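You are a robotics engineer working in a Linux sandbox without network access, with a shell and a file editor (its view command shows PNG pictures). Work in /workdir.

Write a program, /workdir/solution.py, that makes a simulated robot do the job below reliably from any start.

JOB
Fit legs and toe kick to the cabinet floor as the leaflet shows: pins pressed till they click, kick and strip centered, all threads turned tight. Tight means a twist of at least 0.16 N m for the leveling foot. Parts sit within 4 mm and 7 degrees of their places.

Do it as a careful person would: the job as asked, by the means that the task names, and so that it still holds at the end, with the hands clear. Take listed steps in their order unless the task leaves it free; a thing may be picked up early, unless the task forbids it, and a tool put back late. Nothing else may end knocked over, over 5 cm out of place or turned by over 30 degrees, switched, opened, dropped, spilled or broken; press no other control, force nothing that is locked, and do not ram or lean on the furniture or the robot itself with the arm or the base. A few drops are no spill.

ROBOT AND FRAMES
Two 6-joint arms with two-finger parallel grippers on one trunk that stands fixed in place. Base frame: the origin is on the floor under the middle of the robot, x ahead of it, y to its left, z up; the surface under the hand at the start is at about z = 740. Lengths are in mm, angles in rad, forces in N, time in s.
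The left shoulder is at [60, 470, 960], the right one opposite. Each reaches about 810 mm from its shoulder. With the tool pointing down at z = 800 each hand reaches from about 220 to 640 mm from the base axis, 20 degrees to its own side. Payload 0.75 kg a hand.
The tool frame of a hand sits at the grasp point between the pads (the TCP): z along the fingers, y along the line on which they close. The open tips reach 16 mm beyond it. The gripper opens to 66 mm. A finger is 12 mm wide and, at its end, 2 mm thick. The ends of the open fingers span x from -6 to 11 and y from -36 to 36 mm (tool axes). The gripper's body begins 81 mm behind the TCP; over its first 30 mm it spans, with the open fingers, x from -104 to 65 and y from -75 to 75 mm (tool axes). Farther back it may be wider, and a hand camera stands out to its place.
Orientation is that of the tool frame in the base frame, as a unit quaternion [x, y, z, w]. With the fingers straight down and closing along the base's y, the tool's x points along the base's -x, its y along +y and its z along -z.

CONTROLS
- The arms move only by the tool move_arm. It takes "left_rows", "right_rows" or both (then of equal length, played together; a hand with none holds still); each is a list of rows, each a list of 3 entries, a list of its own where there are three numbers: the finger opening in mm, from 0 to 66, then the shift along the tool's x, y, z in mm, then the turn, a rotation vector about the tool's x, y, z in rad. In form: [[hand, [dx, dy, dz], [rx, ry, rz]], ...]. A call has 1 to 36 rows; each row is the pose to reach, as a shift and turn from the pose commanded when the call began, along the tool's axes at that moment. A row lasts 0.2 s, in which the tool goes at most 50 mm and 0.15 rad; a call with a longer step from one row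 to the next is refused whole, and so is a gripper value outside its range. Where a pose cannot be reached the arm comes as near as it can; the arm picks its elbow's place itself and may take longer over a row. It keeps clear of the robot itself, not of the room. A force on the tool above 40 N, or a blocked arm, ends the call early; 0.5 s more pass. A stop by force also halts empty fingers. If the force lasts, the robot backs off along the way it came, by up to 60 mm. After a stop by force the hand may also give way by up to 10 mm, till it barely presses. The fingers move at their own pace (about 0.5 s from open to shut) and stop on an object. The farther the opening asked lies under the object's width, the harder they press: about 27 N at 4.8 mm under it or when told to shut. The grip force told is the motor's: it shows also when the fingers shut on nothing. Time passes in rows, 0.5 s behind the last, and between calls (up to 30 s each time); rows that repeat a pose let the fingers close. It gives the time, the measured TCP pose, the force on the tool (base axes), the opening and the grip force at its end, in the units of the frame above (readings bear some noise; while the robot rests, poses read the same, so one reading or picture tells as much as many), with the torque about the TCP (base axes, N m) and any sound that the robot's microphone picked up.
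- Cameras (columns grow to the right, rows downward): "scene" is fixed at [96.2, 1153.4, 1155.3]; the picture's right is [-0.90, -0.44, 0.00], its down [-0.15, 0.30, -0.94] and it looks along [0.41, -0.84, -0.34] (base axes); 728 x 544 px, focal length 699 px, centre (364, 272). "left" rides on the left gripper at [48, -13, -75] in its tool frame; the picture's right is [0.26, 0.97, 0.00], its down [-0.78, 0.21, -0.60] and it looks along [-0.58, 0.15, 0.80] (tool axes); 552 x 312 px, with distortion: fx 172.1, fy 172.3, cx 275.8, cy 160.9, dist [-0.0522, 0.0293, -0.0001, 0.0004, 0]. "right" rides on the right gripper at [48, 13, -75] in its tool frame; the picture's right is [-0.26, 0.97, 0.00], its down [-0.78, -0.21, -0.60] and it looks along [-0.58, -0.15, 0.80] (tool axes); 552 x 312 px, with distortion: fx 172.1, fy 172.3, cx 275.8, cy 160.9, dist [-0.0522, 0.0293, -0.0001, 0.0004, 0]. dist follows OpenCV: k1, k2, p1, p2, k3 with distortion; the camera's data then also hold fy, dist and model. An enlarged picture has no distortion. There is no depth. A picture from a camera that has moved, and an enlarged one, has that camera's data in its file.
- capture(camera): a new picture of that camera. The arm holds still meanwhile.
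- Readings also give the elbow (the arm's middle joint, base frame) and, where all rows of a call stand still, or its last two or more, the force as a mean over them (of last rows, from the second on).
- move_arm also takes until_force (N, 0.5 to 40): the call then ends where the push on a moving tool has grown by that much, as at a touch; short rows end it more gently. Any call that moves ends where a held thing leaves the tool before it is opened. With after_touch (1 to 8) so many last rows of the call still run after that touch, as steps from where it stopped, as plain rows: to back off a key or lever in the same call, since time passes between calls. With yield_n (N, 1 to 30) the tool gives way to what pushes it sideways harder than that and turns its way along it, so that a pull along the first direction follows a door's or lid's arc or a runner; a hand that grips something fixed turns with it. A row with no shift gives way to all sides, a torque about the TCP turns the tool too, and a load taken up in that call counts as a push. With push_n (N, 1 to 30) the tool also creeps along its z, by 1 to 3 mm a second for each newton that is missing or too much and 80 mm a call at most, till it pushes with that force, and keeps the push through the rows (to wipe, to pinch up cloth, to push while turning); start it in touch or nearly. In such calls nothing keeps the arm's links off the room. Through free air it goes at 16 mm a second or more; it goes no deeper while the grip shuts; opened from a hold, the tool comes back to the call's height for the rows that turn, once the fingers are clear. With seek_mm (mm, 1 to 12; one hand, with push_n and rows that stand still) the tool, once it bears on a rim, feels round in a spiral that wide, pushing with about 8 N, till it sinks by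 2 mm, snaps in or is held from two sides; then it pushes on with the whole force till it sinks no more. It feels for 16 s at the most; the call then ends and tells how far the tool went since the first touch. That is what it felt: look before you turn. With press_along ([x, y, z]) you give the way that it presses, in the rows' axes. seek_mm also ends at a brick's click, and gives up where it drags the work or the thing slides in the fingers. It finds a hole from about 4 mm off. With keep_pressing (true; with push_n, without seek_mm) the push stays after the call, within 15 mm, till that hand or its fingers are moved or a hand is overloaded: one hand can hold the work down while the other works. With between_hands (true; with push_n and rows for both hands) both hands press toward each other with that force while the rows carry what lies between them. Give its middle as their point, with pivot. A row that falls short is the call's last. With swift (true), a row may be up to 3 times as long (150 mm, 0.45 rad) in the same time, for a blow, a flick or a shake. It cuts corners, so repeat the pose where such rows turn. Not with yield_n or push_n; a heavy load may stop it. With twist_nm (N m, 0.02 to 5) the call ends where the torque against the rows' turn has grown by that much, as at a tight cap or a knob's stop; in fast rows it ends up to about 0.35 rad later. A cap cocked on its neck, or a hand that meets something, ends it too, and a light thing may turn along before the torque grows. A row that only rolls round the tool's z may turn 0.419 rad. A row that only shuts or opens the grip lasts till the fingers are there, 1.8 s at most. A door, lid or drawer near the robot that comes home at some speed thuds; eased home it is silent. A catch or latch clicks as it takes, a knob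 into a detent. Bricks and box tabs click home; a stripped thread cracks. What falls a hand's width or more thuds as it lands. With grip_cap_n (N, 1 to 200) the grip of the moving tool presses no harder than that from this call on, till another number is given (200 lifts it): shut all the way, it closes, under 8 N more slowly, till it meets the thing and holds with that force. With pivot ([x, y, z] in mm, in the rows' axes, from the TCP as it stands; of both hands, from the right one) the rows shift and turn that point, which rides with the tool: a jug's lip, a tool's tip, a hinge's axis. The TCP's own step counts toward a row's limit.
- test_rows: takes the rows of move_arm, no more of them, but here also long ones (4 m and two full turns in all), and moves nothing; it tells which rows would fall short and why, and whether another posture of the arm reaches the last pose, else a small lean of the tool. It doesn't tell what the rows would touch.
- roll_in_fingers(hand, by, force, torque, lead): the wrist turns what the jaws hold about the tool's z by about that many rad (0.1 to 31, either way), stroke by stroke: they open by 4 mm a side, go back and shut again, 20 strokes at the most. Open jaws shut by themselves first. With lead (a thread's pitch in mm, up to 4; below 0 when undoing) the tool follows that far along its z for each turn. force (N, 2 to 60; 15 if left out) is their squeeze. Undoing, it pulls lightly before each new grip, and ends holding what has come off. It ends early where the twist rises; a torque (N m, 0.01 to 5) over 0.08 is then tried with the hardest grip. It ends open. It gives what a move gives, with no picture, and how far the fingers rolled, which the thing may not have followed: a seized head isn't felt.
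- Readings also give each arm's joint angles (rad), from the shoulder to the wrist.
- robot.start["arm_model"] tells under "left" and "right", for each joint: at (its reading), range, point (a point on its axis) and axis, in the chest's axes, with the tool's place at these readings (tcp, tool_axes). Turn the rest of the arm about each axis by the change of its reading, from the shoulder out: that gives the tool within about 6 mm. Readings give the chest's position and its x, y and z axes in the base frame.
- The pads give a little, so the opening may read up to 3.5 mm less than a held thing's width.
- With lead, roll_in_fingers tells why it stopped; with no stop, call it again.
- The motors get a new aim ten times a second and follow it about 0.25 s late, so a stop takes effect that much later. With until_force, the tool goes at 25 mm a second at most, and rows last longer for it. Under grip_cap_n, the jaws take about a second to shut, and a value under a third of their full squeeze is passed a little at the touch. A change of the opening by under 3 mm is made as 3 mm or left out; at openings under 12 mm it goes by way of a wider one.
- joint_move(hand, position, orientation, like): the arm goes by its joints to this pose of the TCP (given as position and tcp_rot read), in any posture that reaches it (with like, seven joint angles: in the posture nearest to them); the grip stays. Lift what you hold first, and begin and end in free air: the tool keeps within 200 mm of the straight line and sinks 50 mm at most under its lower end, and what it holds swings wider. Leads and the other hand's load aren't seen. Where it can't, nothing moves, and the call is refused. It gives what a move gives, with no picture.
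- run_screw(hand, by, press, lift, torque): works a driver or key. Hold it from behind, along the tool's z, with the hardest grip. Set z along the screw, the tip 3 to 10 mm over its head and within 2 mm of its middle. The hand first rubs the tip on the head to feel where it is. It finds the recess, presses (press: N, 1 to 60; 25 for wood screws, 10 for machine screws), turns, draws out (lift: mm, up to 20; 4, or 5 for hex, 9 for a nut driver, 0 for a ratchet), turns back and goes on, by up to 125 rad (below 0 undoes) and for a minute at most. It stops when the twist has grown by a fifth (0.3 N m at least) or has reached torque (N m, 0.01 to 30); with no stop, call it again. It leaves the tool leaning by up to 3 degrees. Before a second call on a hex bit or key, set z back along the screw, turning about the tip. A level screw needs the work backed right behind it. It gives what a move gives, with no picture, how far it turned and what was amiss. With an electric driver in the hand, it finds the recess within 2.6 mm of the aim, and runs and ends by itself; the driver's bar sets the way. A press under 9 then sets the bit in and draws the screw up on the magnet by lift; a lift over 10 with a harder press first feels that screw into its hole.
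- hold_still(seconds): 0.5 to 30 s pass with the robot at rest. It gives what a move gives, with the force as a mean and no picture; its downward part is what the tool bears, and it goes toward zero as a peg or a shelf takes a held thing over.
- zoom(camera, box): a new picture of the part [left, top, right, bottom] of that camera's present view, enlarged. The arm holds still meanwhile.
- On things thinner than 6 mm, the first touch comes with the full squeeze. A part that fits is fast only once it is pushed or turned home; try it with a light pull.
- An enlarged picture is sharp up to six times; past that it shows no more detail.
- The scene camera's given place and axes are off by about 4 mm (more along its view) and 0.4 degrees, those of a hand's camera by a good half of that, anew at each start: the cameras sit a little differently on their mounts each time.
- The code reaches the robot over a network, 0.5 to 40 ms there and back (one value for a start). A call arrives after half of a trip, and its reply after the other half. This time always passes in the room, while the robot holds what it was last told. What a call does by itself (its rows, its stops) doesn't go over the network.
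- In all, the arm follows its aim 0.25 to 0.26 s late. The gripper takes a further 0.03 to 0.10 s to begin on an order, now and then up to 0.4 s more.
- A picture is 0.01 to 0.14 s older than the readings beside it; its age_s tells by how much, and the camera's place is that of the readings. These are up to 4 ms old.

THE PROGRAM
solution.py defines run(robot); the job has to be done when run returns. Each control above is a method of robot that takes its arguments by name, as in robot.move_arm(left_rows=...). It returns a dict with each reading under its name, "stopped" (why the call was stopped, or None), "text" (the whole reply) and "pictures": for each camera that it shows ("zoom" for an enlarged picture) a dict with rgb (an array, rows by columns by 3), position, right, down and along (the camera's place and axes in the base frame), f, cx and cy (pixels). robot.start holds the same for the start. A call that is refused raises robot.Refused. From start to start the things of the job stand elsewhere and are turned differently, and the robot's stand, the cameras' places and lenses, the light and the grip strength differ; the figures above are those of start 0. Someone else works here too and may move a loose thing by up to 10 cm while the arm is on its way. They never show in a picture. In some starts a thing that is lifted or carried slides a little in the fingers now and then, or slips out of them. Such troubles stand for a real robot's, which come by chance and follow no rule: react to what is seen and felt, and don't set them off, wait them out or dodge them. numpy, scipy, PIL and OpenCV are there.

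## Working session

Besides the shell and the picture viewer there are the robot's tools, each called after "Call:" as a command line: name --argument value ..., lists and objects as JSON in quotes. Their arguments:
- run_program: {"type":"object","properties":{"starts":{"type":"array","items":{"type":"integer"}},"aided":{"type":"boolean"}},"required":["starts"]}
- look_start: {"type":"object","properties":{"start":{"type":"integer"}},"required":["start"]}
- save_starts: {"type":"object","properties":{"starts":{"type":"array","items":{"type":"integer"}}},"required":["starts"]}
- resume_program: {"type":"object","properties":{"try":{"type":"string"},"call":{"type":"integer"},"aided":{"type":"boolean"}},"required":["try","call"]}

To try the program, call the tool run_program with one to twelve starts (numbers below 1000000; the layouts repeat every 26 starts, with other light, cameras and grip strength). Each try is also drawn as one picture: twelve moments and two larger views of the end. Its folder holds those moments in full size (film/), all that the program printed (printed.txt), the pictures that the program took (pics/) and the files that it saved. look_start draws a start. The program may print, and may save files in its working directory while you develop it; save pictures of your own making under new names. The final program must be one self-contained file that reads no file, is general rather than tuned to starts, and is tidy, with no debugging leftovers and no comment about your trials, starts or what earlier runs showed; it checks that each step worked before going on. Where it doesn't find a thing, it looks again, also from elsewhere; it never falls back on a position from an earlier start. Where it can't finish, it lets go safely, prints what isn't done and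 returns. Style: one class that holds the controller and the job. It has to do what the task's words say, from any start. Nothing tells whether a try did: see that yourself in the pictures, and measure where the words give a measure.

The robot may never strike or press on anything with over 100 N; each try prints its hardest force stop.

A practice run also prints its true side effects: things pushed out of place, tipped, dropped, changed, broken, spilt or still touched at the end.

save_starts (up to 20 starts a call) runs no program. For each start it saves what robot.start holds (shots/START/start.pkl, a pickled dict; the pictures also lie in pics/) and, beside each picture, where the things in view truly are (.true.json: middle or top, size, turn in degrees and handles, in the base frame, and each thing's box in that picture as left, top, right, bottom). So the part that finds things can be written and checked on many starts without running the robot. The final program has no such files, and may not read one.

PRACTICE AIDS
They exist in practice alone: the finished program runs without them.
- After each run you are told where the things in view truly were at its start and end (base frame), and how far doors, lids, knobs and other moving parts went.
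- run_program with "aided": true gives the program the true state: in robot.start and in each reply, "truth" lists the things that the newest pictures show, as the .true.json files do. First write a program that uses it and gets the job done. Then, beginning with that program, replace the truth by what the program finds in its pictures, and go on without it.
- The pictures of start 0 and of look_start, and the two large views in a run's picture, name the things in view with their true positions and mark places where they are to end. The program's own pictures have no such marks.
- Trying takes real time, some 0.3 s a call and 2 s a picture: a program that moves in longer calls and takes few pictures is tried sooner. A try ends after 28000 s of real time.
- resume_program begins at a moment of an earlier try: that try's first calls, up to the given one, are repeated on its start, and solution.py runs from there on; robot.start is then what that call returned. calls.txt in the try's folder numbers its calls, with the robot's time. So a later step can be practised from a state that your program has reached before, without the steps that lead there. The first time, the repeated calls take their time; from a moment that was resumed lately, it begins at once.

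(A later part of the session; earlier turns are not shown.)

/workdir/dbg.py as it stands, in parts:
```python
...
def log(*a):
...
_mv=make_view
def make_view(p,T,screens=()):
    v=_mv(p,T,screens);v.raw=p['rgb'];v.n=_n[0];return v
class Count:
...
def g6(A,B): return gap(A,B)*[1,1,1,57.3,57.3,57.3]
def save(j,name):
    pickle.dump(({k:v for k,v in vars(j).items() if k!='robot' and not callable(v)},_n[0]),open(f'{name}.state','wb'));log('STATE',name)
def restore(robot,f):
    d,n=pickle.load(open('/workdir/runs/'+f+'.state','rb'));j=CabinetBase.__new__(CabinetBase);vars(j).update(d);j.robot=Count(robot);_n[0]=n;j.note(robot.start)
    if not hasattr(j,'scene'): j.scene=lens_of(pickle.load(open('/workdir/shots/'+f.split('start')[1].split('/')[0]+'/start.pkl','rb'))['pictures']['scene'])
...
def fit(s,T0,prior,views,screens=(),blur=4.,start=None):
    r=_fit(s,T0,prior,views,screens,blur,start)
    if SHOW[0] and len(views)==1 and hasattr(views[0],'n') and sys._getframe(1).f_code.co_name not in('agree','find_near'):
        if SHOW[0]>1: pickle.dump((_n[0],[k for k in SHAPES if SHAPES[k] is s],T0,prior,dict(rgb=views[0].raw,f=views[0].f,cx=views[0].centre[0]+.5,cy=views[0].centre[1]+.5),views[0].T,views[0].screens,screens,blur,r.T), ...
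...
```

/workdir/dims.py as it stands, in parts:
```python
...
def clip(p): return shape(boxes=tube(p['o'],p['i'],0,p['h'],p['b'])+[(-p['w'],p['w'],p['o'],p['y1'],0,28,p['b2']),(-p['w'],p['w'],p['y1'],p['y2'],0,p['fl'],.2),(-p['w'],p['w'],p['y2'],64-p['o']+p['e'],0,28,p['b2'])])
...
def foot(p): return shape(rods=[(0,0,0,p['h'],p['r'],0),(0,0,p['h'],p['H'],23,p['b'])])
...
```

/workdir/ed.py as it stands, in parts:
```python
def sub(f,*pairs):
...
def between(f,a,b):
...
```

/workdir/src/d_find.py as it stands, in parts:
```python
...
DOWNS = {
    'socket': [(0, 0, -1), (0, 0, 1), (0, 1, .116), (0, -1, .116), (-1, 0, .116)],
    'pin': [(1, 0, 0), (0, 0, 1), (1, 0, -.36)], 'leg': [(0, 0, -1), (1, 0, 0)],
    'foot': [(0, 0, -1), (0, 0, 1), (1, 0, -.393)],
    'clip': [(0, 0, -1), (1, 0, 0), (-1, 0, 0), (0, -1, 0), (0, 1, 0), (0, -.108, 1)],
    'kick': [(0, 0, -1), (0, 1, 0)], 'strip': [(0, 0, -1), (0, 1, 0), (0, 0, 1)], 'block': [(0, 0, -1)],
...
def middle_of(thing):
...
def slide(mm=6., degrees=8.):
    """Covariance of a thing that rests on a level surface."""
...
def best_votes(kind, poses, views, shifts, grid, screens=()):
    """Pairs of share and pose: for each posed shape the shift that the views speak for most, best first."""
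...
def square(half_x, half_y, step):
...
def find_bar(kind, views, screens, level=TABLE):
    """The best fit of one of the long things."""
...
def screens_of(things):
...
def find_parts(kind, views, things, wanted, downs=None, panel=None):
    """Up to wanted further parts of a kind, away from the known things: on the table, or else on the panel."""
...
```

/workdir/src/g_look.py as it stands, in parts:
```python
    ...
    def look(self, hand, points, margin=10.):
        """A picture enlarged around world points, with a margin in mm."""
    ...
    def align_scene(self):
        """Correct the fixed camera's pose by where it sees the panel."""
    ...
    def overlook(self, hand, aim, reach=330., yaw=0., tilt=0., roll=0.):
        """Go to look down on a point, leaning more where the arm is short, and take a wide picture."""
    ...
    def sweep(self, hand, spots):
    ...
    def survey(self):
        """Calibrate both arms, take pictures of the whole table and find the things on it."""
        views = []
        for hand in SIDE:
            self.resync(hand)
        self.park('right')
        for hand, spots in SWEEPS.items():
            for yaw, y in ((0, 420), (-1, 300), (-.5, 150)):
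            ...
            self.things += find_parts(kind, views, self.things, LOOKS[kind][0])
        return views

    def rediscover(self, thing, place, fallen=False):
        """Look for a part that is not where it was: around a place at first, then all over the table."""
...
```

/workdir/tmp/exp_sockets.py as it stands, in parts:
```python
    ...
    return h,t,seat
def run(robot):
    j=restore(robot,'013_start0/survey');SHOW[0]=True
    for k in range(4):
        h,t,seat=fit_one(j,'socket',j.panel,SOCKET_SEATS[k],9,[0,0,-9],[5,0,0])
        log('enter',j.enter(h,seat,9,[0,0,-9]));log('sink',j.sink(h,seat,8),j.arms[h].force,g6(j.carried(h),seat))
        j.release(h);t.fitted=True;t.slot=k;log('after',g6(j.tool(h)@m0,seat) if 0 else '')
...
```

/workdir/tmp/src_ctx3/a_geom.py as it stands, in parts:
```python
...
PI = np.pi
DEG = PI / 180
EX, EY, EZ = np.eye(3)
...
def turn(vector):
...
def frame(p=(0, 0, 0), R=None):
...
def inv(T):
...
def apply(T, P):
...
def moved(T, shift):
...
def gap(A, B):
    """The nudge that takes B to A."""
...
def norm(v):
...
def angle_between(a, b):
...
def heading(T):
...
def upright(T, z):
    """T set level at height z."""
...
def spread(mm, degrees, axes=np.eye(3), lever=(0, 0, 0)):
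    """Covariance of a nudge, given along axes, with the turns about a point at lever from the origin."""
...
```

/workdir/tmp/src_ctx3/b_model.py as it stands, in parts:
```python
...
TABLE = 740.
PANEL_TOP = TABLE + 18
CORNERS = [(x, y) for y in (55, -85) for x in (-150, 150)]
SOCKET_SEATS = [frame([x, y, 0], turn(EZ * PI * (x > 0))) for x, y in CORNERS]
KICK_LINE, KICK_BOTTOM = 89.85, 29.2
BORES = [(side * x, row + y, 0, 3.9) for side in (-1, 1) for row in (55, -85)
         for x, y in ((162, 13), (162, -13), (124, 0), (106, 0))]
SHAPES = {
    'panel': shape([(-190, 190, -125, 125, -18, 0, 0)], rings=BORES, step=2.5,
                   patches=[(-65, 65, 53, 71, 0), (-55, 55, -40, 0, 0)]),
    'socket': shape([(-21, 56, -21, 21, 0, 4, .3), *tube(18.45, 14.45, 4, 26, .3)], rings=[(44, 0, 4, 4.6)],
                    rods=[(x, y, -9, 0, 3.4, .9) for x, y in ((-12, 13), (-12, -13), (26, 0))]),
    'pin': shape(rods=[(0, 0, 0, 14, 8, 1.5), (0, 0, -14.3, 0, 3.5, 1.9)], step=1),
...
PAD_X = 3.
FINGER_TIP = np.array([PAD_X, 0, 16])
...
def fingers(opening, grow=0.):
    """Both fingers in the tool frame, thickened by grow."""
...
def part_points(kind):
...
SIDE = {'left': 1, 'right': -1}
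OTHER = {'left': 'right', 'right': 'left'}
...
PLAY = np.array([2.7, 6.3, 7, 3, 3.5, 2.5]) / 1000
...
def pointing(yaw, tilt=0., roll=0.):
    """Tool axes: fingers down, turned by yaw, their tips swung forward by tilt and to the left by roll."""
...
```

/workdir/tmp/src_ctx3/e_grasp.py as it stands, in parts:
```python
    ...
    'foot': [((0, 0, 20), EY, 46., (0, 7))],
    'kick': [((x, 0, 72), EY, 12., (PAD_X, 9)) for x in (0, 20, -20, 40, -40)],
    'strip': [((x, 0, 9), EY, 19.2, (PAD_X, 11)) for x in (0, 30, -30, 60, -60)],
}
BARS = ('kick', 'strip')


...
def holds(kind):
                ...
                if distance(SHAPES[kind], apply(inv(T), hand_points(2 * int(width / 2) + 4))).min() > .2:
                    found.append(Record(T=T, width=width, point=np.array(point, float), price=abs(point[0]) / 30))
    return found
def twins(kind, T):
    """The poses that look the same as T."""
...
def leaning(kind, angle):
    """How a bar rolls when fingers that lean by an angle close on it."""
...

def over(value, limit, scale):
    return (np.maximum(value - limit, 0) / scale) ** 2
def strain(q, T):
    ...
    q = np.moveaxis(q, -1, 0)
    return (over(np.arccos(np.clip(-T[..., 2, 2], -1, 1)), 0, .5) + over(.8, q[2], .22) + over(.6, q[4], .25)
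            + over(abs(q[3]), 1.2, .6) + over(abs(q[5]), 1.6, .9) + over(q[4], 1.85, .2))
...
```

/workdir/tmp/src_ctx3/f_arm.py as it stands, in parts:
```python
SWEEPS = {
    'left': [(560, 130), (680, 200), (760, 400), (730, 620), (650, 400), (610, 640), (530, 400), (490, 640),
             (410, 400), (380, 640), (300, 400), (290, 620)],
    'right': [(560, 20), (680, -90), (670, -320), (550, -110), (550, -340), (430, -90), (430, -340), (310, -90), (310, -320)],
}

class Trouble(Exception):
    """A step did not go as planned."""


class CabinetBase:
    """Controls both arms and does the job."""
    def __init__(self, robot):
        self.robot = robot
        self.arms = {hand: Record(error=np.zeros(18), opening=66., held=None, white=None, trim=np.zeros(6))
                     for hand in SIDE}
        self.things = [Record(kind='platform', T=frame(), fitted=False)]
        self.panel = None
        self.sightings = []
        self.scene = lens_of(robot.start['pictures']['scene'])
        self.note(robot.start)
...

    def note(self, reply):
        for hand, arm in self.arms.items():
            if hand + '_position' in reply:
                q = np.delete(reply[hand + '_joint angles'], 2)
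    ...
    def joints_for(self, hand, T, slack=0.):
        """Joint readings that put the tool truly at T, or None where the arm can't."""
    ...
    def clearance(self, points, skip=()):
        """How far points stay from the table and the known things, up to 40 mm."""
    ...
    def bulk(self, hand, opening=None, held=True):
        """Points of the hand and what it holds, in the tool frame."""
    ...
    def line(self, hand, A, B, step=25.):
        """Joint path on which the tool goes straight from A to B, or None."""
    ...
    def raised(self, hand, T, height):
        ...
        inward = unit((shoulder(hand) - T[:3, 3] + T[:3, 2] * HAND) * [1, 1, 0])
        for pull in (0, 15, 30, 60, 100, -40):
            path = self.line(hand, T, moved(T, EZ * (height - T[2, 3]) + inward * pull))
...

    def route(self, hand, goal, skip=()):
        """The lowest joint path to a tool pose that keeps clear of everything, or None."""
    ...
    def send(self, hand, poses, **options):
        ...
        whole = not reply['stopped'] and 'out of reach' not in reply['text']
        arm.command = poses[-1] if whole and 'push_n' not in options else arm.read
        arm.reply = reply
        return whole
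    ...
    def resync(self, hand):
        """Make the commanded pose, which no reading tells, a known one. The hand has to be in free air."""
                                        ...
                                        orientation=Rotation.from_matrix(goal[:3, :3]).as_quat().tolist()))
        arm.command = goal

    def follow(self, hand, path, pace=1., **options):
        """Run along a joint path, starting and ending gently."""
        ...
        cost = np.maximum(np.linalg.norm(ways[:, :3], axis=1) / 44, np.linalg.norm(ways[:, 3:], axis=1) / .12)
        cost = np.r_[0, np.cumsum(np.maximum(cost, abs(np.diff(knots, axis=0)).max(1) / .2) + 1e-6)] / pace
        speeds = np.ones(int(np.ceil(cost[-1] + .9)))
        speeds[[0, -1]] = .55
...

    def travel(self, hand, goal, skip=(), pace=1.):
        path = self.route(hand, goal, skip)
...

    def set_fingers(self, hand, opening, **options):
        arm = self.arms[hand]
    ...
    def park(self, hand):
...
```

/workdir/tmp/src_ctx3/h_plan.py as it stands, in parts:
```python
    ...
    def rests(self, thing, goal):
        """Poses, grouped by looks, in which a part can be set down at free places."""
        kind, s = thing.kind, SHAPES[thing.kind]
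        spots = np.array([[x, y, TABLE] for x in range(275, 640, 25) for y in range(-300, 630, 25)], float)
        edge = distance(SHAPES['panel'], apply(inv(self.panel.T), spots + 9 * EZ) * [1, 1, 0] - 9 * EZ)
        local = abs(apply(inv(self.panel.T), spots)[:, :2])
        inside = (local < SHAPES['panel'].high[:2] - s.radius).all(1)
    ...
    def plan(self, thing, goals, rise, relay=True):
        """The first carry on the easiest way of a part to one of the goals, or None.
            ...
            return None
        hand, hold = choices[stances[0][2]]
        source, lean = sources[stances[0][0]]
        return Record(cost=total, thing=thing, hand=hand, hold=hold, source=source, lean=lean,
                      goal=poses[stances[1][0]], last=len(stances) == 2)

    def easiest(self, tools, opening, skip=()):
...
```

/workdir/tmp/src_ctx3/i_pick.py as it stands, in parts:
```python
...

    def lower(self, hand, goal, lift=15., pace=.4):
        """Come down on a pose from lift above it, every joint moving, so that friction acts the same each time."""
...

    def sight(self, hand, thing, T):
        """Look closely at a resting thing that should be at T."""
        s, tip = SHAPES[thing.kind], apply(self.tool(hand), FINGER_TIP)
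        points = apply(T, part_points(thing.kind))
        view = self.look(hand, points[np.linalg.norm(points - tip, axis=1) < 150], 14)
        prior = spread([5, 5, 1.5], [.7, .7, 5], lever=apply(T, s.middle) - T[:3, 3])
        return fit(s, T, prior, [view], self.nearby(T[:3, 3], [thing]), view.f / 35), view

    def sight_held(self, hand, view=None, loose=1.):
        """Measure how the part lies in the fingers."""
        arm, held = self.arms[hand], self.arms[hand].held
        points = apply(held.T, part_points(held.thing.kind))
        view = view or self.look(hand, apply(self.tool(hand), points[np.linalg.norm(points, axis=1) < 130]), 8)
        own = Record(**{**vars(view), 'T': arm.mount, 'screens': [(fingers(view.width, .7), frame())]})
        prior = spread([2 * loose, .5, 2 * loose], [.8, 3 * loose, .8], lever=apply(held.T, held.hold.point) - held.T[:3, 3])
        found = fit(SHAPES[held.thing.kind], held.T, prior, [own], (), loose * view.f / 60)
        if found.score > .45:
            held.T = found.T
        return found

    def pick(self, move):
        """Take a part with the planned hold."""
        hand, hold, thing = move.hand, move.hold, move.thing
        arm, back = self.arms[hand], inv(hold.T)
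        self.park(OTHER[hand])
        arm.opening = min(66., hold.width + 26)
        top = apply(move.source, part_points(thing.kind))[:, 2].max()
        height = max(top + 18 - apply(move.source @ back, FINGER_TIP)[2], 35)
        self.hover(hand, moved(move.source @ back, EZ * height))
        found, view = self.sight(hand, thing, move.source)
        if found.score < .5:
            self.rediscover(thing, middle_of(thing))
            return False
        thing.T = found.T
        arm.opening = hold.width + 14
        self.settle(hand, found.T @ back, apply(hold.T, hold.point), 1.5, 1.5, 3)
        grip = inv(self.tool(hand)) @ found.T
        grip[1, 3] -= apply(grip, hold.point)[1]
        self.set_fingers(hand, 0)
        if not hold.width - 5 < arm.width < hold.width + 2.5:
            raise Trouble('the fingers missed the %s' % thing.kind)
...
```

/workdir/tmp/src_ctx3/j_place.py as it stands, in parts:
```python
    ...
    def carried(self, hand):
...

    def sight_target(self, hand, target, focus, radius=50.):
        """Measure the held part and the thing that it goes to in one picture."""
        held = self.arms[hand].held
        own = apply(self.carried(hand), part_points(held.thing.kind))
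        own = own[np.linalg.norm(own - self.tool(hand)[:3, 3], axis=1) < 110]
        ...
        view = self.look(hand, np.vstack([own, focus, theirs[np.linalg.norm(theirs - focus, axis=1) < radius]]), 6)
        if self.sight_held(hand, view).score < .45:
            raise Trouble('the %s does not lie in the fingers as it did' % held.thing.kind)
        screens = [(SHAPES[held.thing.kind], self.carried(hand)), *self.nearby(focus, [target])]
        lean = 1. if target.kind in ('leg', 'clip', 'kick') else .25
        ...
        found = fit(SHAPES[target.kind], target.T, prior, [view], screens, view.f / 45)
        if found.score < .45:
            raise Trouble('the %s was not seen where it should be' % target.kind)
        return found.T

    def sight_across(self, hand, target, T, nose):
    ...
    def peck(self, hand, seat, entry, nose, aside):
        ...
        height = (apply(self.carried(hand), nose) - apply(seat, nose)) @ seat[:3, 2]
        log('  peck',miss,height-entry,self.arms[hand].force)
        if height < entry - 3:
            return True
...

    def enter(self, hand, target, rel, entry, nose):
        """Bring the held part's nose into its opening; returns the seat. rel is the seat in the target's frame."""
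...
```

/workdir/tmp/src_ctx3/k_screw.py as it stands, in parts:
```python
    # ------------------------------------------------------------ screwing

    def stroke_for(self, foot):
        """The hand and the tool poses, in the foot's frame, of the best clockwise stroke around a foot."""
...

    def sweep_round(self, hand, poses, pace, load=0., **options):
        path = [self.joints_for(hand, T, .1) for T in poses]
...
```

```bash
cd /workdir && python3 - <<'E'
exec(open('ed.py').read())
sub('b_model.py','''KICK_LINE, KICK_BOTTOM = 89.85, 29.2
''','''# For each kind, in the leaflet's order: what it goes to, its seats in the panel's frame, how far above the seat
# it meets its opening, the height of the point that meets it, and the force that takes it down.
FITS = {
    'socket': Record(base='panel', seats=SOCKET_SEATS, entry=9., nose=-9., force=8.),
    'pin': Record(base='socket', seats=[T @ frame([44, 0, 4]) for T in SOCKET_SEATS], entry=14.3, nose=-14.3, force=6.),
    'leg': Record(base='socket', seats=[frame([x, y, 4]) for x, y in CORNERS], entry=22., nose=0., force=4.),
    'clip': Record(base='leg', seats=[frame([x, y, 26]) for x, y in CORNERS[:2]], entry=68., nose=0., force=4.),
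    'foot': Record(base='leg', seats=[frame([x, y, 94]) for x, y in CORNERS], entry=12., nose=0., force=3.),
    'kick': Record(base='panel', seats=[frame([0, 89.85, 29.2])], entry=24.8, nose=0., force=7.),
    'strip': Record(base='kick', seats=[frame([0, 89.85, 97.2])], entry=12., nose=0., force=7.),
}
THREAD_PITCH, THREAD_TRAVEL = 2., 5.
''')
sub('e_grasp.py',"[((x, 0, 72), EY, 12., (PAD_X, 9)) for x","[((x, 0, 63), EY, 12., (PAD_X, 3)) for x",
"found.append(Record(T=T, width=width, point=np.array(point, float), price=","found.append(Record(T=T, width=width, pinch=apply(T, point), price=",
'''BARS = ('kick', 'strip')
''','''# A bar is hooked in: it leans about its outer lower edge, comes down beside its place and is pushed over.
BARS = {'kick': Record(edge=np.array([0, 6., 0]), lean=15 * DEG, aside=-3.5),
        'strip': Record(edge=np.array([0, 6.5, 0]), lean=13 * DEG, aside=4.)}
''','''def over(value''','''def hooked(kind, lean, aside, height):
    """The pose of a bar on its way in, in the frame of its seat; lean and aside are shares of the full ones."""
    bar = BARS[kind]
    return frame(bar.edge + [0, aside * bar.aside, height], turn(-EX * lean * bar.lean)) @ frame(-bar.edge)


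def over(value''','over(.8, q[2], .22)','over(.85, q[2], .18)')
sub('f_arm.py','''class Trouble(Exception):
    """A step did not go as planned."""


''','''Trouble = RuntimeError


''',"held=None, white=None, trim=np.zeros(6))","held=None, white=None, trim=np.zeros(6),\n                                  synced=False)",
"        self.sightings = []\n","        self.fitted = {}\n        self.sightings = []\n        self.clicks = 0\n",
'''    def note(self, reply):
''','''    def note(self, reply):
        self.clicks += any(word in reply.get('text', '').partition('heard')[2] for word in ('snap', 'click'))
''',
between('f_arm.py','        for pull in (0, 15','    def route'),'''        paths = [self.line(hand, T, moved(T, EZ * (height - T[2, 3]) + inward * pull)) for pull in (0, 15, 30, 60, 100, -40)]
        return max((path for path in paths if path), key=lambda path: min(path[-1][2], .6), default=None)

''',
'''        arm.command = poses[-1] if whole and 'push_n' not in options else arm.read
''','''        arm.command, arm.synced = (poses[-1], arm.synced) if whole else (arm.read, False)
''',
'''        arm.command = goal

''','''        arm.command, arm.synced = goal, True

''',
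'''        cost = np.r_[0, np.cumsum(np.maximum(cost, abs(np.diff(knots, axis=0)).max(1) / .2) + 1e-6)] / pace
''','''        steps = abs(np.diff(knots, axis=0)).max(1) / np.interp(np.minimum(knots[1:, 2], knots[:-1, 2]), [.4, .9], [.06, .2])
        cost = np.r_[0, np.cumsum(np.maximum(cost, steps) + 1e-6)] / pace
''',
between('f_arm.py','    def travel','    def set_fingers'),'''    def travel(self, hand, goal, skip=()):
        """Go to a pose through free air. Joint friction can read as a touch, so a stop is followed by a slower try."""
        arm = self.arms[hand]
        for pace in (.6 if arm.held else 1., .3):
            if not arm.synced:
                self.resync(hand)
            path = self.route(hand, goal, skip)
            if path is None:
                raise Trouble('no free way for the %s hand' % hand)
            arm.trim *= max(.3, 1 - norm(path[-1] - arm.q))
            if self.follow(hand, [q + self.lead(hand, q) for q in path], pace):
                return
            if arm.held and not self.grips(hand):
                break
        raise Trouble('the %s hand was stopped on its way' % hand)

    def grips(self, hand):
        """Whether the opening still is that of the part that was taken."""
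        arm = self.arms[hand]
        return -5 < arm.width - arm.held.hold.width < 2.5

''')
sub('g_look.py','''        for hand in SIDE:
            self.resync(hand)
        self.park('right')
''','''        self.things = [thing for thing in self.things if thing.kind in ('platform', 'panel')]
        self.park('right')
''',"        return views\n\n    def rediscover","        self.align_scene()\n\n    def rediscover",
between('g_look.py','    def rediscover',None),'''    def rediscover(self, thing, place):
        """Look for a part that is not where it was: around a place at first, then all over the table."""
        self.things = [other for other in self.things if other is not thing]
        kind, near = thing.kind, 'left' if place[1] > 0 else 'right'
        views, best = [], Record(score=0.)
        for hand, spots in [(near, place[:2] + np.array([(55, 0), (-55, 0)])),
                            (near, place[:2] + np.array([(130, 90), (130, -90), (-110, 90), (-110, -90)])),
                            *((hand, [*SWEEPS[hand], (430, 130), (310, 130)]) for hand in sorted(SIDE, key=near.__ne__))]:
            self.park(OTHER[hand])
            self.arms[hand].opening = 0.
            views += self.sweep(hand, spots)
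            if kind in BARS:
                found = (find_bar(kind, views, screens_of(self.things), level) for level in (TABLE, TABLE + 6, PANEL_TOP))
            else:
                found = (part for downs, panel in ((None, None), (DOWNS[kind], None), (DOWNS[kind], self.panel))
                         for part in find_parts(kind, views, self.things, 1, downs, panel))
            for part in found:
                best = max(best, part, key=lambda part: part.score)
                if best.score > .68:
                    break
            if best.score > .52:
                thing.T = best.T
                self.things.append(thing)
                return
        raise Trouble('a %s was not found' % kind)

    def follow_panel(self, hand):
        """Find the panel again, and move the parts that are fitted to it along."""
        arm, shape = self.arms[hand], SHAPES['panel']
        for aside, yaw in ((0, -50), (90, 0), (-90, -90)):
            view = self.overlook(hand, self.panel.T[:3, 3] + aside * EY, 350, yaw * DEG * SIDE[hand])
            if view is None:
                continue
            if arm.held:
                view.screens.append((SHAPES[arm.held.thing.kind], self.carried(hand)))
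            poses = [self.panel.T @ frame(R=turn(EZ * a * DEG)) for a in range(-24, 25, 3)]
            fits = []
            for T in [self.panel.T, *(T for _, T in best_votes('panel', poses, [view], square(110, 110, 5), 5)[:3])]:
                parts = [(s, T @ inv(self.panel.T) @ P) for s, P in screens_of(self.fitted.values())]
                fits.append(fit(shape, T, slide(8, 3), [view], parts, 8))
            found = max(fits, key=lambda found: found.score * min(found.seen, 150))
            if found.score > .5 and found.seen > 80:
                change = upright(found.T, PANEL_TOP) @ inv(self.panel.T)
                for thing in (self.panel, *self.fitted.values()):
                    thing.T = change @ thing.T
                return
        raise Trouble('the panel was not found again')
''')
sub('h_plan.py','''        kind, s = thing.kind, SHAPES[thing.kind]
''','''        kind, s = thing.kind, SHAPES[thing.kind]
        if kind in BARS:
            return [twins(kind, self.panel.T @ frame([0, -15, 0]))]
''',"        hand, hold = choices[stances[0][2]]\n","        hand, hold = choices[stances[0][2]]\n",
"goal=poses[stances[1][0]], last=len(stances) == 2)","goal=poses[stances[1][0]], way=stances[1][0] - first[1], last=len(stances) == 2)")
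sub('i_pick.py','''    def lower(self''','''    def trace(self, hand, poses, pace, load=0., **options):
        """Go through close-set tool poses under a steady load."""
        path = [self.joints_for(hand, T, .1) for T in poses]
        if any(q is None for q in path):
            raise Trouble('the %s hand cannot reach its aim' % hand)
        lead = [self.lead(hand, q, np.clip((q - p) / PLAY, -1, 1)) for p, q in zip(path, path[1:])]
        if not self.follow(hand, [q + ahead + load for q, ahead in zip(path, lead[:1] + lead)], pace, **options):
            raise Trouble('the %s hand met something' % hand)

    def lower(self''',between('i_pick.py','    def sight(self',None),'''    def sight(self, hand, thing, T):
        """Look closely at a resting thing that should be at T."""
        s, tip = SHAPES[thing.kind], apply(self.tool(hand), FINGER_TIP)
        points = apply(T, part_points(thing.kind))
        view = self.look(hand, points[np.linalg.norm(points - tip, axis=1) < 260], 14)
        prior = spread([5, 5, 1.5], [.7, .7, 5], lever=apply(T, s.middle) - T[:3, 3])
        return fit(s, T, prior, [view], self.nearby(T[:3, 3], [thing]), view.f / 35)

    def sight_held(self, hand, view=None):
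        """Measure how the part lies in the fingers, searching wider where it seems to have slid."""
        arm, held = self.arms[hand], self.arms[hand].held
        s, points = SHAPES[held.thing.kind], apply(held.T, part_points(held.thing.kind))
        if not self.grips(hand):
            raise Trouble('the %s has left the fingers' % held.thing.kind)

        def measure(view, T):
            own = Record(**{**vars(view), 'T': arm.mount, 'screens': [(fingers(view.width, .7), frame())]})
            return fit(s, T, spread([2, .5, 2], [.8, 3, .8], lever=held.hold.pinch - T[:3, 3]), [own], (), view.f / 60)

        near = apply(self.tool(hand), points[np.linalg.norm(points, axis=1) < 130])
        found = measure(view or self.look(hand, near, 8), held.T)
        if found.score < max(.45, .8 * held.score):
            view, pinch = self.look(hand, near, 20), frame(held.hold.pinch)
            found = max((measure(view, pinch @ frame([x, 0, z], turn(EY * a * DEG)) @ inv(pinch) @ held.T)
                         for x in (0, -6, 6) for z in (0, 5, 10) for a in (0, -10, 10)), key=lambda found: found.score)
        if found.score < .45:
            raise Trouble('the %s does not lie in the fingers as it should' % held.thing.kind)
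        held.T, held.score = found.T, found.score

    def pick(self, move):
        """Take a part with the planned hold; tells whether it was where it was thought to be."""
        hand, hold, thing = move.hand, move.hold, move.thing
        arm, lean = self.arms[hand], leaning(thing.kind, move.lean)
        back, room = lean @ inv(hold.T), hold.width + 14 + 30 * abs(move.lean) * (thing.kind == 'kick')
        self.park(OTHER[hand])
        arm.opening = min(66., room + 12)
        top = apply(move.source, part_points(thing.kind))[:, 2].max()
        self.hover(hand, moved(move.source @ back, EZ * max(top + 18 - apply(move.source @ back, FINGER_TIP)[2], 35)))
        found = self.sight(hand, thing, move.source)
        if found.score < .5:
            self.rediscover(thing, middle_of(thing))
            return False
        thing.T = found.T
        arm.opening = room
        self.settle(hand, found.T @ back, hold.pinch, 1.5, 1.5, 3)
        grip = inv(self.tool(hand)) @ found.T @ lean
        grip[1, 3] -= apply(grip @ inv(hold.T), hold.pinch)[1]
        arm.held = Record(thing=thing, hold=hold, T=grip, score=0., source=found.T)
        self.set_fingers(hand, 0, grip_cap_n=200)
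        if not self.grips(hand):
            raise Trouble('the fingers missed the %s' % thing.kind)
        self.rise(hand, 30, .35)
        self.sight_held(hand)
        return True
''')
sub('j_place.py','''    def sight_target(self, hand, target, focus, radius=50.):
        """Measure the held part and the thing that it goes to in one picture."""
        held = self.arms[hand].held
''','''    def sight_target(self, hand, target, focus):
        """Measure the held part and the thing that it goes to in one picture; None where that isn't seen."""
        held = self.arms[hand].held
        radius = 150 if held.thing.kind in BARS else 50
''','''        if self.sight_held(hand, view).score < .45:
            raise Trouble('the %s does not lie in the fingers as it did' % held.thing.kind)
''','''        self.sight_held(hand, view)
''','''        if found.score < .45:
            raise Trouble('the %s was not seen where it should be' % target.kind)
        return found.T
''','''        return found.T if found.score > .45 else None

    def aim(self, hand, target, place, above, focus):
        """Find the target from near above, a pose of the held part; all are given in the panel's frame.

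        Returns where the panel is, going by the target, whose own place on it is place.
        """
        for _ in range(3):
            spot = apply(self.panel.T, focus)
            self.hover(hand, self.lookout(hand, target, self.panel.T @ above @ inv(self.arms[hand].held.T), spot))
            T = self.sight_target(hand, target, spot)
            if T is not None:
                return T @ inv(place)
            self.follow_panel(hand)
        raise Trouble('the %s was not seen where it should be' % target.kind)
''',"        log('  peck',miss,height-entry,self.arms[hand].force)\n","",
between('j_place.py','    def enter',None),'''    def enter(self, hand, target, place, way):
        """Bring the held part into its opening and down to place, in the panel's frame; returns that seat."""
        held, nose, entry = self.arms[hand].held, EZ * way.nose, way.entry
        base = inv(self.panel.T) @ target.T
        for attempt in range(4):
            panel = self.aim(hand, target, base, moved(place, EZ * (entry + 20)), apply(place, nose + EZ * entry))
            seat = panel @ place
            self.travel(hand, moved(seat, EZ * (entry + 20)) @ inv(held.T))
            self.settle(hand, moved(seat, EZ * (entry + 5)) @ inv(held.T), apply(held.T, nose), .9, 2.5, 2)
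            if attempt % 2 == 0:
                self.sight_across(hand, target, panel @ base, nose)
            for k in range(4):
                aside = turn(EZ * (attempt + k * 2 * PI / 3)) @ EX * (.6 * (attempt + 1) if k else 0)
                if self.peck(hand, seat, entry, nose, aside):
                    if entry < 20 or self.sink(hand, seat, entry - 13, 2) < 4:
                        return seat
                    self.rise(hand, 12, .3)
        raise Trouble('the %s did not go in' % held.thing.kind)

    def hook(self, hand, target, place, way):
        """Hook the held bar into what takes it and press it down to place, in the panel's frame; returns that seat."""
        held, entry = self.arms[hand].held, way.entry
        kind, base = held.thing.kind, inv(self.panel.T) @ target.T
        for attempt in range(4):
            seat = self.aim(hand, target, base, moved(place, EZ * (entry + 25)), place[:3, 3]) @ place
            wide = (1, 1.5, .6, 1.2)[attempt]

            def tool_at(lean, aside, height):
                return seat @ hooked(kind, lean, aside, height) @ inv(held.T)

            def height():
                return apply(inv(seat) @ self.carried(hand), BARS[kind].edge)[2]

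            self.hover(hand, tool_at(1, wide, entry + 20))
            self.settle(hand, tool_at(1, wide, entry + 7), apply(held.T, BARS[kind].edge), 1., 2.5, 2)
            down = self.load(hand, -3 * EZ, seat[:3, 3] + entry * EZ)
            self.slide_to(hand, tool_at(1, wide, entry - 3), .15, down)
            touch = height()
            over = self.load(hand, -2 * np.sign(BARS[kind].aside) * seat[:3, 1], seat[:3, 3] + entry * EZ)
            self.trace(hand, [tool_at(1, aside, entry - 3) for aside in (wide, 0, -.5)], .08, down + over)
            self.trace(hand, [tool_at(lean, -.5, entry - 3 - 5 * (1 - lean)) for lean in (1, .75, .5, .25, 0)], .2, down + over)
            self.trace(hand, [tool_at(0, -.5, entry - 8), tool_at(0, 0, entry - 10)], .2, down)
            if touch - height() > 3.5:
                self.sink(hand, seat, 0, way.force)
                if touch - height() > entry - 7:
                    return seat
            self.rise(hand, entry + 15 - height(), .3)
        raise Trouble('the %s did not go in' % kind)

    def sink(self, hand, seat, level, force):
        """Take the held part down to a level above its seat and press on it; returns how far it stays above that."""
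        held, up = self.arms[hand].held, seat[:3, 2]
        now = self.carried(hand)
        self.slide_to(hand, moved(now, up * (level - (now - seat)[:3, 3] @ up)) @ inv(held.T), .25,
                      self.load(hand, -force * up, apply(self.tool(hand), held.hold.pinch)))
        return (self.carried(hand) - seat)[:3, 3] @ up - level

    def relax(self, hand):
        """Stop pressing, without moving."""
        arm = self.arms[hand]
        self.follow(hand, [arm.q + self.lead(hand, arm.q)], .4)

    def release(self, hand, slack=10.):
        arm = self.arms[hand]
        self.relax(hand)
        thing = arm.held.thing
        thing.T = self.carried(hand)
        self.set_fingers(hand, max(arm.width, arm.held.hold.width) + slack)
        arm.held = None
        top = apply(thing.T, part_points(thing.kind))[:, 2].max()
        self.rise(hand, max(30, top + 14 - apply(self.tool(hand), FINGER_TIP)[2]))

    def put_down(self, hand, goal):
        """Set the held part down on a free place."""
        held = self.arms[hand].held
        self.hover(hand, moved(goal, EZ * 14) @ inv(held.T))
        self.slide_to(hand, goal @ inv(held.T), .2, self.load(hand, -4 * EZ, goal[:3, 3]))
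        self.release(hand, 14)
        held.thing.T = moved(goal, (held.thing.T - goal)[:3, 3] * [1, 1, 0])

    # ------------------------------------------------------------ checking and finishing

    def confirm(self, hand, thing, seat):
        """Check by sight that a part stands at its seat, looking from the side if need be."""
        found = self.sight(hand, thing, seat)
        for yaw in (-1., 0.):
            if found.score < .5 or norm(gap(found.T, seat)[:3]) > 3.5:
                self.overlook(hand, apply(seat, SHAPES[thing.kind].middle), 210, yaw * SIDE[hand])
                found = self.sight(hand, thing, seat)
        if found.score < .5 or norm(gap(found.T, seat)[:3]) > 5:
            raise Trouble('the %s is not at its place' % thing.kind)
        return found.T

    def press(self, pin, seat):
        """Press on a pin's head with the shut fingers, harder and harder, till it clicks."""
        top, clicks = apply(seat, 14 * EZ), self.clicks
        hand, tool = self.easiest([frame(top, pointing(yaw, tilt)) @ frame(-FINGER_TIP)
                                   for yaw in np.arange(12) * PI / 6 for tilt in (0, .2, .4)], 0, [pin])
        self.park(OTHER[hand])
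        self.arms[hand].opening = 0.
        self.hover(hand, moved(tool, EZ * 30))
        found = self.sight(hand, pin, seat)
        if found.score > .5:
            tool = moved(tool, (found.T - seat)[:3, 3] * [1, 1, 0])
        self.settle(hand, moved(tool, EZ * 7), tries=2)
        for force in (13, 19, 25, 31):
            path = [self.arms[hand].q, self.joints_for(hand, tool, .1)]
            if not self.glide(hand, path, .2, self.load(hand, -force * EZ, top)) or self.clicks > clicks:
                break
        self.rise(hand, 30)
        if self.clicks == clicks:
            raise Trouble('a pin did not click')

    def offset_of(self, bar, base):
        """How far a bar lies along the panel's length from the middle of its base, seen at one end."""
        place = inv(base.T) @ bar.T
        for end, yaw in ((-1, 0.), (1, 0.), (-1, -1.), (1, -1.)):
            corner = apply(bar.T, [190 * end, 0, SHAPES[bar.kind].high[2]])
            hand = 'left' if corner[1] > 0 else 'right'
            self.park(OTHER[hand])
            self.arms[hand].opening = 0.
            if self.overlook(hand, corner, 190, yaw * SIDE[hand]) is None:
                continue
            view = self.look(hand, [corner, apply(self.panel.T, [190 * end, 90, 0])], 45)
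            others = [t for t in (self.panel, *self.fitted.values()) if t is not bar]
            under = fit(SHAPES[base.kind], base.T, spread([3, 3, .7], .3, lever=corner - base.T[:3, 3]), [view],
                        screens_of([bar, *(t for t in others if t is not base)]), view.f / 45)
            prior = spread([3, 1.5, .7], [1, .15, .3], under.T[:3, :3])
            found = max((fit(SHAPES[bar.kind], under.T @ place @ frame([x, 0, 0]), prior, [view], screens_of(others), 8)
                         for x in range(-30, 31, 3)), key=lambda found: found.score * min(found.seen, 60))
            if min(under.score, found.score) > .5 and max(under.cov[:2, :2].trace(), found.cov[:2, :2].trace()) < 2:
                return (inv(under.T @ place) @ found.T)[:3, 3]
        raise Trouble('the %s is not at its place' % bar.kind)

    def centre(self, bar, base):
        """Slide a bar along its seat till it is in the middle."""
        seat = bar.T
        for _ in range(5):
            off = self.offset_of(bar, base)
            if abs(off[0]) < 1.5:
                return
            bar.T = seat @ frame([off[0], 0, 0])
            move = self.plan(bar, twins(bar.kind, seat), 20, False)
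            if move is None:
                break
            hand, hold, arm = move.hand, move.hold, self.arms[move.hand]
            self.park(OTHER[hand])
            arm.opening = hold.width + 16
            self.hover(hand, moved(move.source @ inv(hold.T), EZ * 45))
            self.settle(hand, move.source @ inv(hold.T), hold.pinch, 1., 1.5, 3)
            self.set_fingers(hand, 0, grip_cap_n=200)
            arm.held = Record(thing=bar, hold=hold, T=inv(self.tool(hand)) @ bar.T, score=0., source=bar.T)
            goal = moved(self.tool(hand), -off[0] * seat[:3, 0])
            for _ in range(4):
                short = self.slide_to(hand, goal, .15)
                if abs((goal - self.tool(hand))[:3, 3] @ seat[:3, 0]) < .5:
                    break
                self.learn(hand, short, .8)
            self.release(hand)
            bar.T = seat
        raise Trouble('the %s could not be centred' % bar.kind)
''')
sub('k_screw.py','    # ------------------------------------------------------------ screwing\n','\n    # ------------------------------------------------------------ screwing\n',
between('k_screw.py','    def sweep_round',None),'''    def tighten(self, foot, seat):
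        """Screw a foot down stroke by stroke. The capped grip slips well above the twist that counts as tight."""
        hand, stroke = self.stroke_for(foot)
        arm, turns = self.arms[hand], 0.
        self.park(OTHER[hand])
        arm.opening = 60.
        self.hover(hand, moved(frame(foot.T[:3, 3]) @ stroke[0], EZ * 30))
        found = self.sight(hand, foot, foot.T)
        if found.score < .5:
            raise Trouble('the foot is not on its leg')
        while turns < 6:
            level = seat[2, 3] + max(THREAD_TRAVEL - 1 - turns * THREAD_PITCH, 0)
            poses = frame([*found.T[:2, 3], level]) @ stroke
            if turns:
                self.trace(hand, poses[::-1], 3.3, swift=True)
            else:
                self.settle(hand, poses[0])
            self.set_fingers(hand, 0, grip_cap_n=CLUTCH)
            if not 41 < arm.width < 49:
                raise Trouble('the fingers missed the foot')
            self.trace(hand, poses, 3., swift=True)
            twist = -arm.torque @ self.tool(hand)[:3, 2] / -self.tool(hand)[2, 2]
            turns += (len(poses) - 1) / 36
            self.set_fingers(hand, 58)
            if abs(twist) > TIGHT:
                self.rise(hand, 35)
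                return hand
        raise Trouble('a foot did not get tight')
''')
sub('f_arm.py',"Trouble = RuntimeError\n","CLUTCH, TIGHT = 14., .28\nTrouble = RuntimeError\n")
open('src/l_job.py','w').write('''
    # ------------------------------------------------------------ the job

    def bring(self, kind, place, choice):
        """Get one of the parts into a hand with a hold that suits its place; returns that hand."""
        way = FITS[kind]
        for _ in range(8):
            goal = self.panel.T @ place @ (hooked(kind, 1, 1, way.entry) if kind in BARS else frame())
            goals, rise = twins(kind, goal), 35 if kind in BARS else way.entry + 30
            moves = [self.plan(thing, goals, rise, False) for thing in choice]
            if min(move.cost if move else np.inf for move in moves) > (11 if kind == 'pin' else 3):
                moves = [self.plan(thing, goals, rise) for thing in choice]
            if not any(moves):
                raise Trouble('no hand can bring a %s to its place' % kind)
            move = min(filter(None, moves), key=lambda move: move.cost)
            self.busy, choice = move.thing, [move.thing]
            if not self.pick(move):
                continue
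            if move.last:
                self.arms[move.hand].held.T = self.arms[move.hand].held.T @ inv(goals[move.way]) @ goal
                return move.hand
            self.put_down(move.hand, move.goal)
        raise Trouble('the %s could not be taken' % kind)

    def insert(self, kind, slot):
        """Put a part of a kind into its place; returns its seat as measured."""
        way, place = FITS[kind], FITS[kind].seats[slot]
        choice = [self.busy] if self.busy else [t for t in self.things if t.kind == kind and not t.fitted]
        if not choice or not any(thing is choice[0] for thing in self.things):
            self.busy = self.busy or Record(kind=kind, T=self.panel.T, fitted=False)
            choice = [self.busy]
            self.rediscover(self.busy, middle_of(self.busy))
        hand, base = self.bring(kind, place, choice), self.base_of(kind, slot)
        if kind in BARS:
            seat = self.hook(hand, base, place, way)
        else:
            seat = self.enter(hand, base, place, way)
            level = THREAD_TRAVEL * (kind == 'foot')
            if self.sink(hand, seat, level, way.force) > 4.5:
                raise Trouble('the %s did not go down' % kind)
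        self.release(hand, 14 if kind == 'foot' else 10)
        self.busy.T = self.panel.T @ place @ frame(EZ * THREAD_TRAVEL * (kind == 'foot'))
        if kind in ('socket', 'leg', 'clip'):
            self.confirm(hand, self.busy, seat)
        return seat

    def base_of(self, kind, slot):
        return self.fitted.get((FITS[kind].base, slot), self.panel)

    def complete(self, kind, slot):
        """Fit one part and finish it, starting over where something goes wrong."""
        self.busy, clicks = None, self.clicks
        for attempt in range(6):
            try:
                seat = self.insert(kind, slot)
                if kind == 'pin' and self.clicks == clicks:
                    self.press(self.busy, seat)
                elif kind == 'foot':
                    self.tighten(self.busy, seat)
                elif kind in BARS:
                    self.centre(self.busy, self.base_of(kind, slot))
                self.busy.T, self.busy.fitted = self.panel.T @ FITS[kind].seats[slot], True
                self.fitted[kind, slot] = self.busy
                return
            except self.mishaps as trouble:
                last = trouble
                self.recover()
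        raise last

    def recover(self):
        """Get both hands empty and into free air."""
        for hand, arm in self.arms.items():
            held = arm.held
            if held and arm.width < 3:
                arm.held = None
                held.thing.T = self.tool(hand) @ held.T
                self.things = [thing for thing in self.things if thing is not held.thing]
            elif not held and arm.opening == 0 and arm.width > 3:
                self.set_fingers(hand, arm.width + 12)
            if self.clearance(apply(self.tool(hand), self.bulk(hand))) < 12:
                self.rise(hand, 40, .3)
            if arm.held:
                rest = self.rests(held.thing, None)[0] if held.thing.kind in BARS else [held.source]
                self.put_down(hand, min(rest, key=lambda T: norm(gap(T, self.carried(hand))[3:])))

    def work(self):
        """Do the leaflet's steps in their order."""
        steps = [(kind, slot) for kind, way in FITS.items() for slot in range(len(way.seats))]
        try:
            self.survey()
            while steps:
                self.complete(*steps[0])
                steps.pop(0)
        except self.mishaps as trouble:
            print('Stopped because %s. Not done: %s.' % (trouble, ', '.join('%s %d' % (k, n + 1) for k, n in steps)))
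        for hand in SIDE:
            try:
                self.park(hand)
            except self.mishaps as trouble:
                print('The %s hand stays where it is: %s.' % (hand, trouble))
''')
sub('f_arm.py',"        self.robot = robot\n","        self.robot = robot\n        self.mishaps = (Trouble, ValueError, robot.Refused)\n")
open('src/z_run.py','w').write('''

def run(robot):
    CabinetBase(robot).work()
''')
# dev support
s=open('dbg.py').read()
s=s.replace("def make_view(p,T,screens=()):\n    v=_mv(p,T,screens);","def make_view(p):\n    v=_mv(p);")
s=s.replace("k!='robot' and not callable(v)","k not in('robot','mishaps') and not callable(v)")
s=s.replace("j.robot=Count(robot);_n[0]=n;j.note(robot.start)","""j.robot=Count(robot);_n[0]=n;j.mishaps=(Trouble,ValueError,robot.Refused)
    if not hasattr(j,'clicks'):
        j.clicks=0;j.fitted={(t.kind,t.slot):t for t in j.things if hasattr(t,'slot')}
        for (k,s),t in j.fitted.items(): t.T=j.panel.T@FITS[k].seats[s]
        for a in j.arms.values():
            a.synced=True
            if a.held: a.held.score=0;a.held.hold.pinch=apply(a.held.hold.T,a.held.hold.point)
    c=j.clicks;j.note(robot.start);j.clicks=c""")
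s=s.replace("if SHOW[0] and len(views)==1 and hasattr(views[0],'n') and sys._getframe(1).f_code.co_name not in('agree','find_near'):","if SHOW[0] and len(views)==1 and hasattr(views[0],'n') and sys._getframe(1).f_code.co_name not in('agree','find_near','<genexpr>','sight_panel') and sys._getframe(2).f_code.co_name!='<genexpr>':")
s+='''
def logged(name,pre=None,post=None):
    f=getattr(CabinetBase,name)
    def g(self,*a,**k):
        if pre: pre(self,*a)
        try: r=f(self,*a,**k)
        except Exception as e:
            if not hasattr(e,'told'): e.told=1;log('TROUBLE',repr(e),' < '.join(f'{x.name}:{x.lineno}' for x in traceback.extract_tb(e.__traceback__)[::-1] if x.name!='g'))
            raise
        if post: post(self,r,*a)
        return r
    setattr(CabinetBase,name,g)
def _tilt(T): return int(round(np.degrees(angle_between(T[:3,2],-EZ))))
logged('pick',lambda j,m:log('PICK',m.thing.kind,middle_of(m.thing).round(),m.hand,'cost',float(m.cost),'last',m.last,'tilt',_tilt(m.source@inv(m.hold.T)),_tilt(m.goal@inv(m.hold.T)),'lean',int(m.lean/DEG),'to',m.goal[:3,3].round()))
logged('peck',None,lambda j,r,h,seat,entry,nose,aside:log('  peck',r,aside[:2],apply(inv(seat)@j.carried(h),nose)-nose-entry*EZ))
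logged('sink',None,lambda j,r,h,seat,level,f:log('  sink',level,float(r),g6(j.carried(h),seat),j.arms[h].force))
logged('trace',None,lambda j,r,h,P,*a:log('  trace',len(P),g6(j.tool(h),P[-1]),'twist',float(j.arms[h].torque@j.tool(h)[:3,2]),'F',j.arms[h].force))
logged('offset_of',None,lambda j,r,*a:log('offset',r))
logged('stroke_for',None,lambda j,r,*a:log('stroke',r[0],len(r[1]),_tilt(r[1][0])))
logged('follow_panel',lambda j,h:log('follow_panel',j.panel.T[:3,3]),lambda j,r,h:log('  ->',j.panel.T[:3,3],heading(j.panel.T)/DEG))
logged('recover',lambda j:log('RECOVER',[(h,a.width,bool(a.held)) for h,a in j.arms.items()]))
def _sv(j,r):
    import resource
    log('THINGS',' '.join('%s:%.2f'%(t.kind,t.score) for t in j.things if hasattr(t,'score')),'MB',resource.getrusage(resource.RUSAGE_SELF).ru_maxrss//1024);save(j,'survey');SHOW[0]=1
logged('survey',None,_sv)
logged('complete',lambda j,k,s:log('STEP',k,s),lambda j,r,k,s:(log('DONE',k,s,'clock',j.arms['left'].reply['clock']),save(j,k+str(s))))
for _k in('insert','press','tighten','centre','park'): logged(_k)
'''
open('dbg.py','w').write(s)
E
cat > explib.py <<'E'
def rest_of(j,skip=()):
    try:
        for kind,way in FITS.items():
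            for slot in range(len(way.seats)):
                if (kind,slot) not in j.fitted and (kind,slot) not in skip and kind not in skip: j.complete(kind,slot)
    except j.mishaps as e: print('Stopped',e)
    for h in SIDE: j.park(h)
E
cat > exp.py <<'E'
def run(robot):
    j=restore(robot,'024_start0/foot');h='left';a=j.arms[h];seat=j.seat;O=np.zeros(3);t=a.held.thing;SHOW[0]=1
    for k in range(4):
        if j.peck(h,seat,12,O,O): break
    j.sink(h,seat,5,3);j.release(h,14);t.T=j.panel.T@FITS['foot'].seats[0]@frame([0,0,5]);j.tighten(t,seat);t.fitted=True;t.T=j.panel.T@FITS['foot'].seats[0];j.fitted['foot',0]=t;save(j,'foot0')
    rest_of(j,['socket','pin','leg','foot'])
E
./build.sh exp.py && ./build.sh && python3 -c "import solution" && ./build.sh exp.py
```

```text
(no output)
```

Call:
resume_program --try "024_start0" --call 312

```text
start 0: the program crashed; ended at 459 s after 40 calls; force stops 0; side effects: leg foot0 is still touched; picture: runs/028_start0/film.png
truly, at the start (base frame, mm): cabinet floor panel middle [410.0, 203.0, 749.0], turned -94.0 degrees; leg socket middle [308.0, 474.0, 757.0], turned 5.0 degrees; square leg middle [484.0, -93.0, 791.0], turned -161.0 degrees; leg socket middle [422.0, 544.0, 757.0], turned 14.0 degrees; square leg middle [633.0, -152.0, 791.0], turned 103.0 degrees; leg socket middle [519.0, 468.0, 757.0], turned 13.0 degrees; square leg middle [473.0, -192.0, 791.0], turned -84.0 degrees; leg socket middle [630.0, 665.0, 757.0], turned 98.0 degrees; square leg middle [590.0, -90.0, 791.0], turned -6.0 degrees; toe kick clip middle [723.0, 585.0, 754.0], turned -84.0 degrees; toe kick clip middle [583.0, 562.0, 754.0], turned -179.0 degrees; toe kick middle [649.0, 125.0, 786.0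], turned -84.0 degrees; sealing strip middle [577.0, 203.0, 748.0], turned -90.0 degrees; locking pin middle [521.0, 545.0, 748.0], turned -152.0 degrees; leveling foot middle [551.0, -169.0, 752.0], turned -69.0 degrees; locking pin middle [680.0, 464.0, 748.0], turned -171.0 degrees
truly, at the end (base frame, mm): cabinet floor panel middle [410.0, 203.0, 749.0], turned -94.0 degrees; leg socket middle [335.0, 341.0, 766.0], turned -94.0 degrees; square leg middle [454.0, 49.0, 813.0], turned -95.0 degrees; leg socket middle [473.0, 331.0, 768.0], turned -94.0 degrees; square leg middle [633.0, -152.0, 791.0], turned 103.0 degrees; leg socket middle [456.0, 66.0, 766.0], turned 85.0 degrees; square leg middle [469.0, 346.0, 815.0], turned 176.0 degrees; leg socket middle [316.0, 77.0, 766.0], turned 86.0 degrees; square leg middle [590.0, -90.0, 791.0], turned -6.0 degrees; toe kick clip middle [484.0, 346.0, 801.0], turned -94.0 degrees; toe kick clip middle [468.0, 47.0, 798.0], turned -95.0 degrees; toe kick middle [649.0, 125.0, 786.0], turned -84.0 degrees; sealing strip middle [577.0, 203.0, 748.0], turned -90.0 degrees; locking pin middle [521.0, 545.0, 748.0], turned -152.0 degrees; leveling foot middle [463.0, 343.0, 866.0], turned 64.0 degrees; locking pin middle [680.0, 464.0, 748.0], turned -171.0 degrees
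Traceback (most recent call last):
  File "solution.py", line 1997, in run
    j.sink(h,seat,5,3);j.release(h,14);t.T=j.panel.T@FITS['foot'].seats[0]@frame([0,0,5]);j.tighten(t,seat);t.fitted=True;t.T=j.panel.T@FITS['foot'].seats[0];j.fitted['foot',0]=t;save(j,'foot0')
                                                                                          ~~~~~~~~~^^^^^^^^
  File "solution.py", line 1964, in g
    try: r=f(self,*a,**k)
           ~^^^^^^^^^^^^^
  File "solution.py", line 1786, in tighten
    self.trace(hand, poses, 3., swift=True)
    ~~~~~~~~~~^^^^^^^^^^^^^^^^^^^^^^^^^^^^^
  File "solution.py", line 1964, in g
    try: r=f(self,*a,**k)
           ~^^^^^^^^^^^^^
  File "solution.py", line 1392, in trace
    raise Trouble('the %s hand met something' % hand)
RuntimeError: the left hand met something
```

```bash
cd /workdir && cut -c1-260 runs/028_start0/log.txt; tail -2 runs/028_start0/replies.txt
```

```text
[  25 #315]   peck False [0. 0.] [ 2.1 -2.2  7.5]
[  38 #317]   peck True [0. 0.] [-0.6  0.7 -6.1]
[  45 #318]   sink 5 0.72 [-0.9  0.1  5.7 -0.2  0.  -0.2] [1.4 0.1 5.6]
[  60 #320] set_fingers 60.0 -> 60.1
[  62 #321] stroke left 33 0
[  72 #324]   fit foot 0.88 56 [-1.  -0.2 -1.  -0.   0.1  0. ] sd [ 3  2  3  6  6 50]
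[  74 #325] settle [-0.3 -0.1  1.4] trim [-2. -2.  2. -1.  1. -3.]
[  82 #326] set_fingers 0 -> 43.7
[ 122 #329]   trace 33 [ 1.2  0.2 -1.4 -0.1 -0.2  0.5] twist -0.07 F [ 5.5 -1.6 -3. ]
[ 128 #330] set_fingers 58 -> 57.7
[ 137 #333]   trace 33 [-0.5  1.4  0.1  0.   0.2 -0.2] twist -0.05 F [-1.1 -0.7 -2.2]
[ 146 #334] set_fingers 0 -> 44.7
[ 186 #337]   trace 33 [ 0.1  0.3  0.6 -0.1 -0.1  0.4] twist -0.09 F [-0.9 -0.7 -1.1]
[ 191 #338] set_fingers 58 -> 57.5
[ 203 #341]   trace 33 [-0.1  1.4  1.5  0.  -0.  -0.2] twist -0.02 F [ 0.  -0.3 -0.7]
[ 211 #342] set_fingers 0 -> 44.5
[ 259 #345]   trace 33 [ 0.6 -0.2  1.5 -0.1 -0.3  0.4] twist -0.01 F [ 2.4 -2.1  0.3]
[ 265 #346] set_fingers 58 -> 58.5
[ 277 #349]   trace 33 [ 0.7  1.9  2.5  0.1 -0.2 -0.3] twist 0.0 F [ 3.2 -0.8  1.3]
[ 287 #350] set_fingers 0 -> 44.4
[ 336 #352] TEXT move_arm stopped in row 7 (left hand): the held thing left the tool; the commanded pose is now the measured one
[ 336 #352] TROUBLE RuntimeError('the left hand met something') trace:1392
351 move_arm {'swift': True} 456.5 None 
352 move_arm {'swift': True} 458.9 stopped in row 7 (left hand): the held thing left the tool; the commanded pose is now the measured one stopped in row 7 (left hand): the held thing left the tool; the commanded pose is now the measured one
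```

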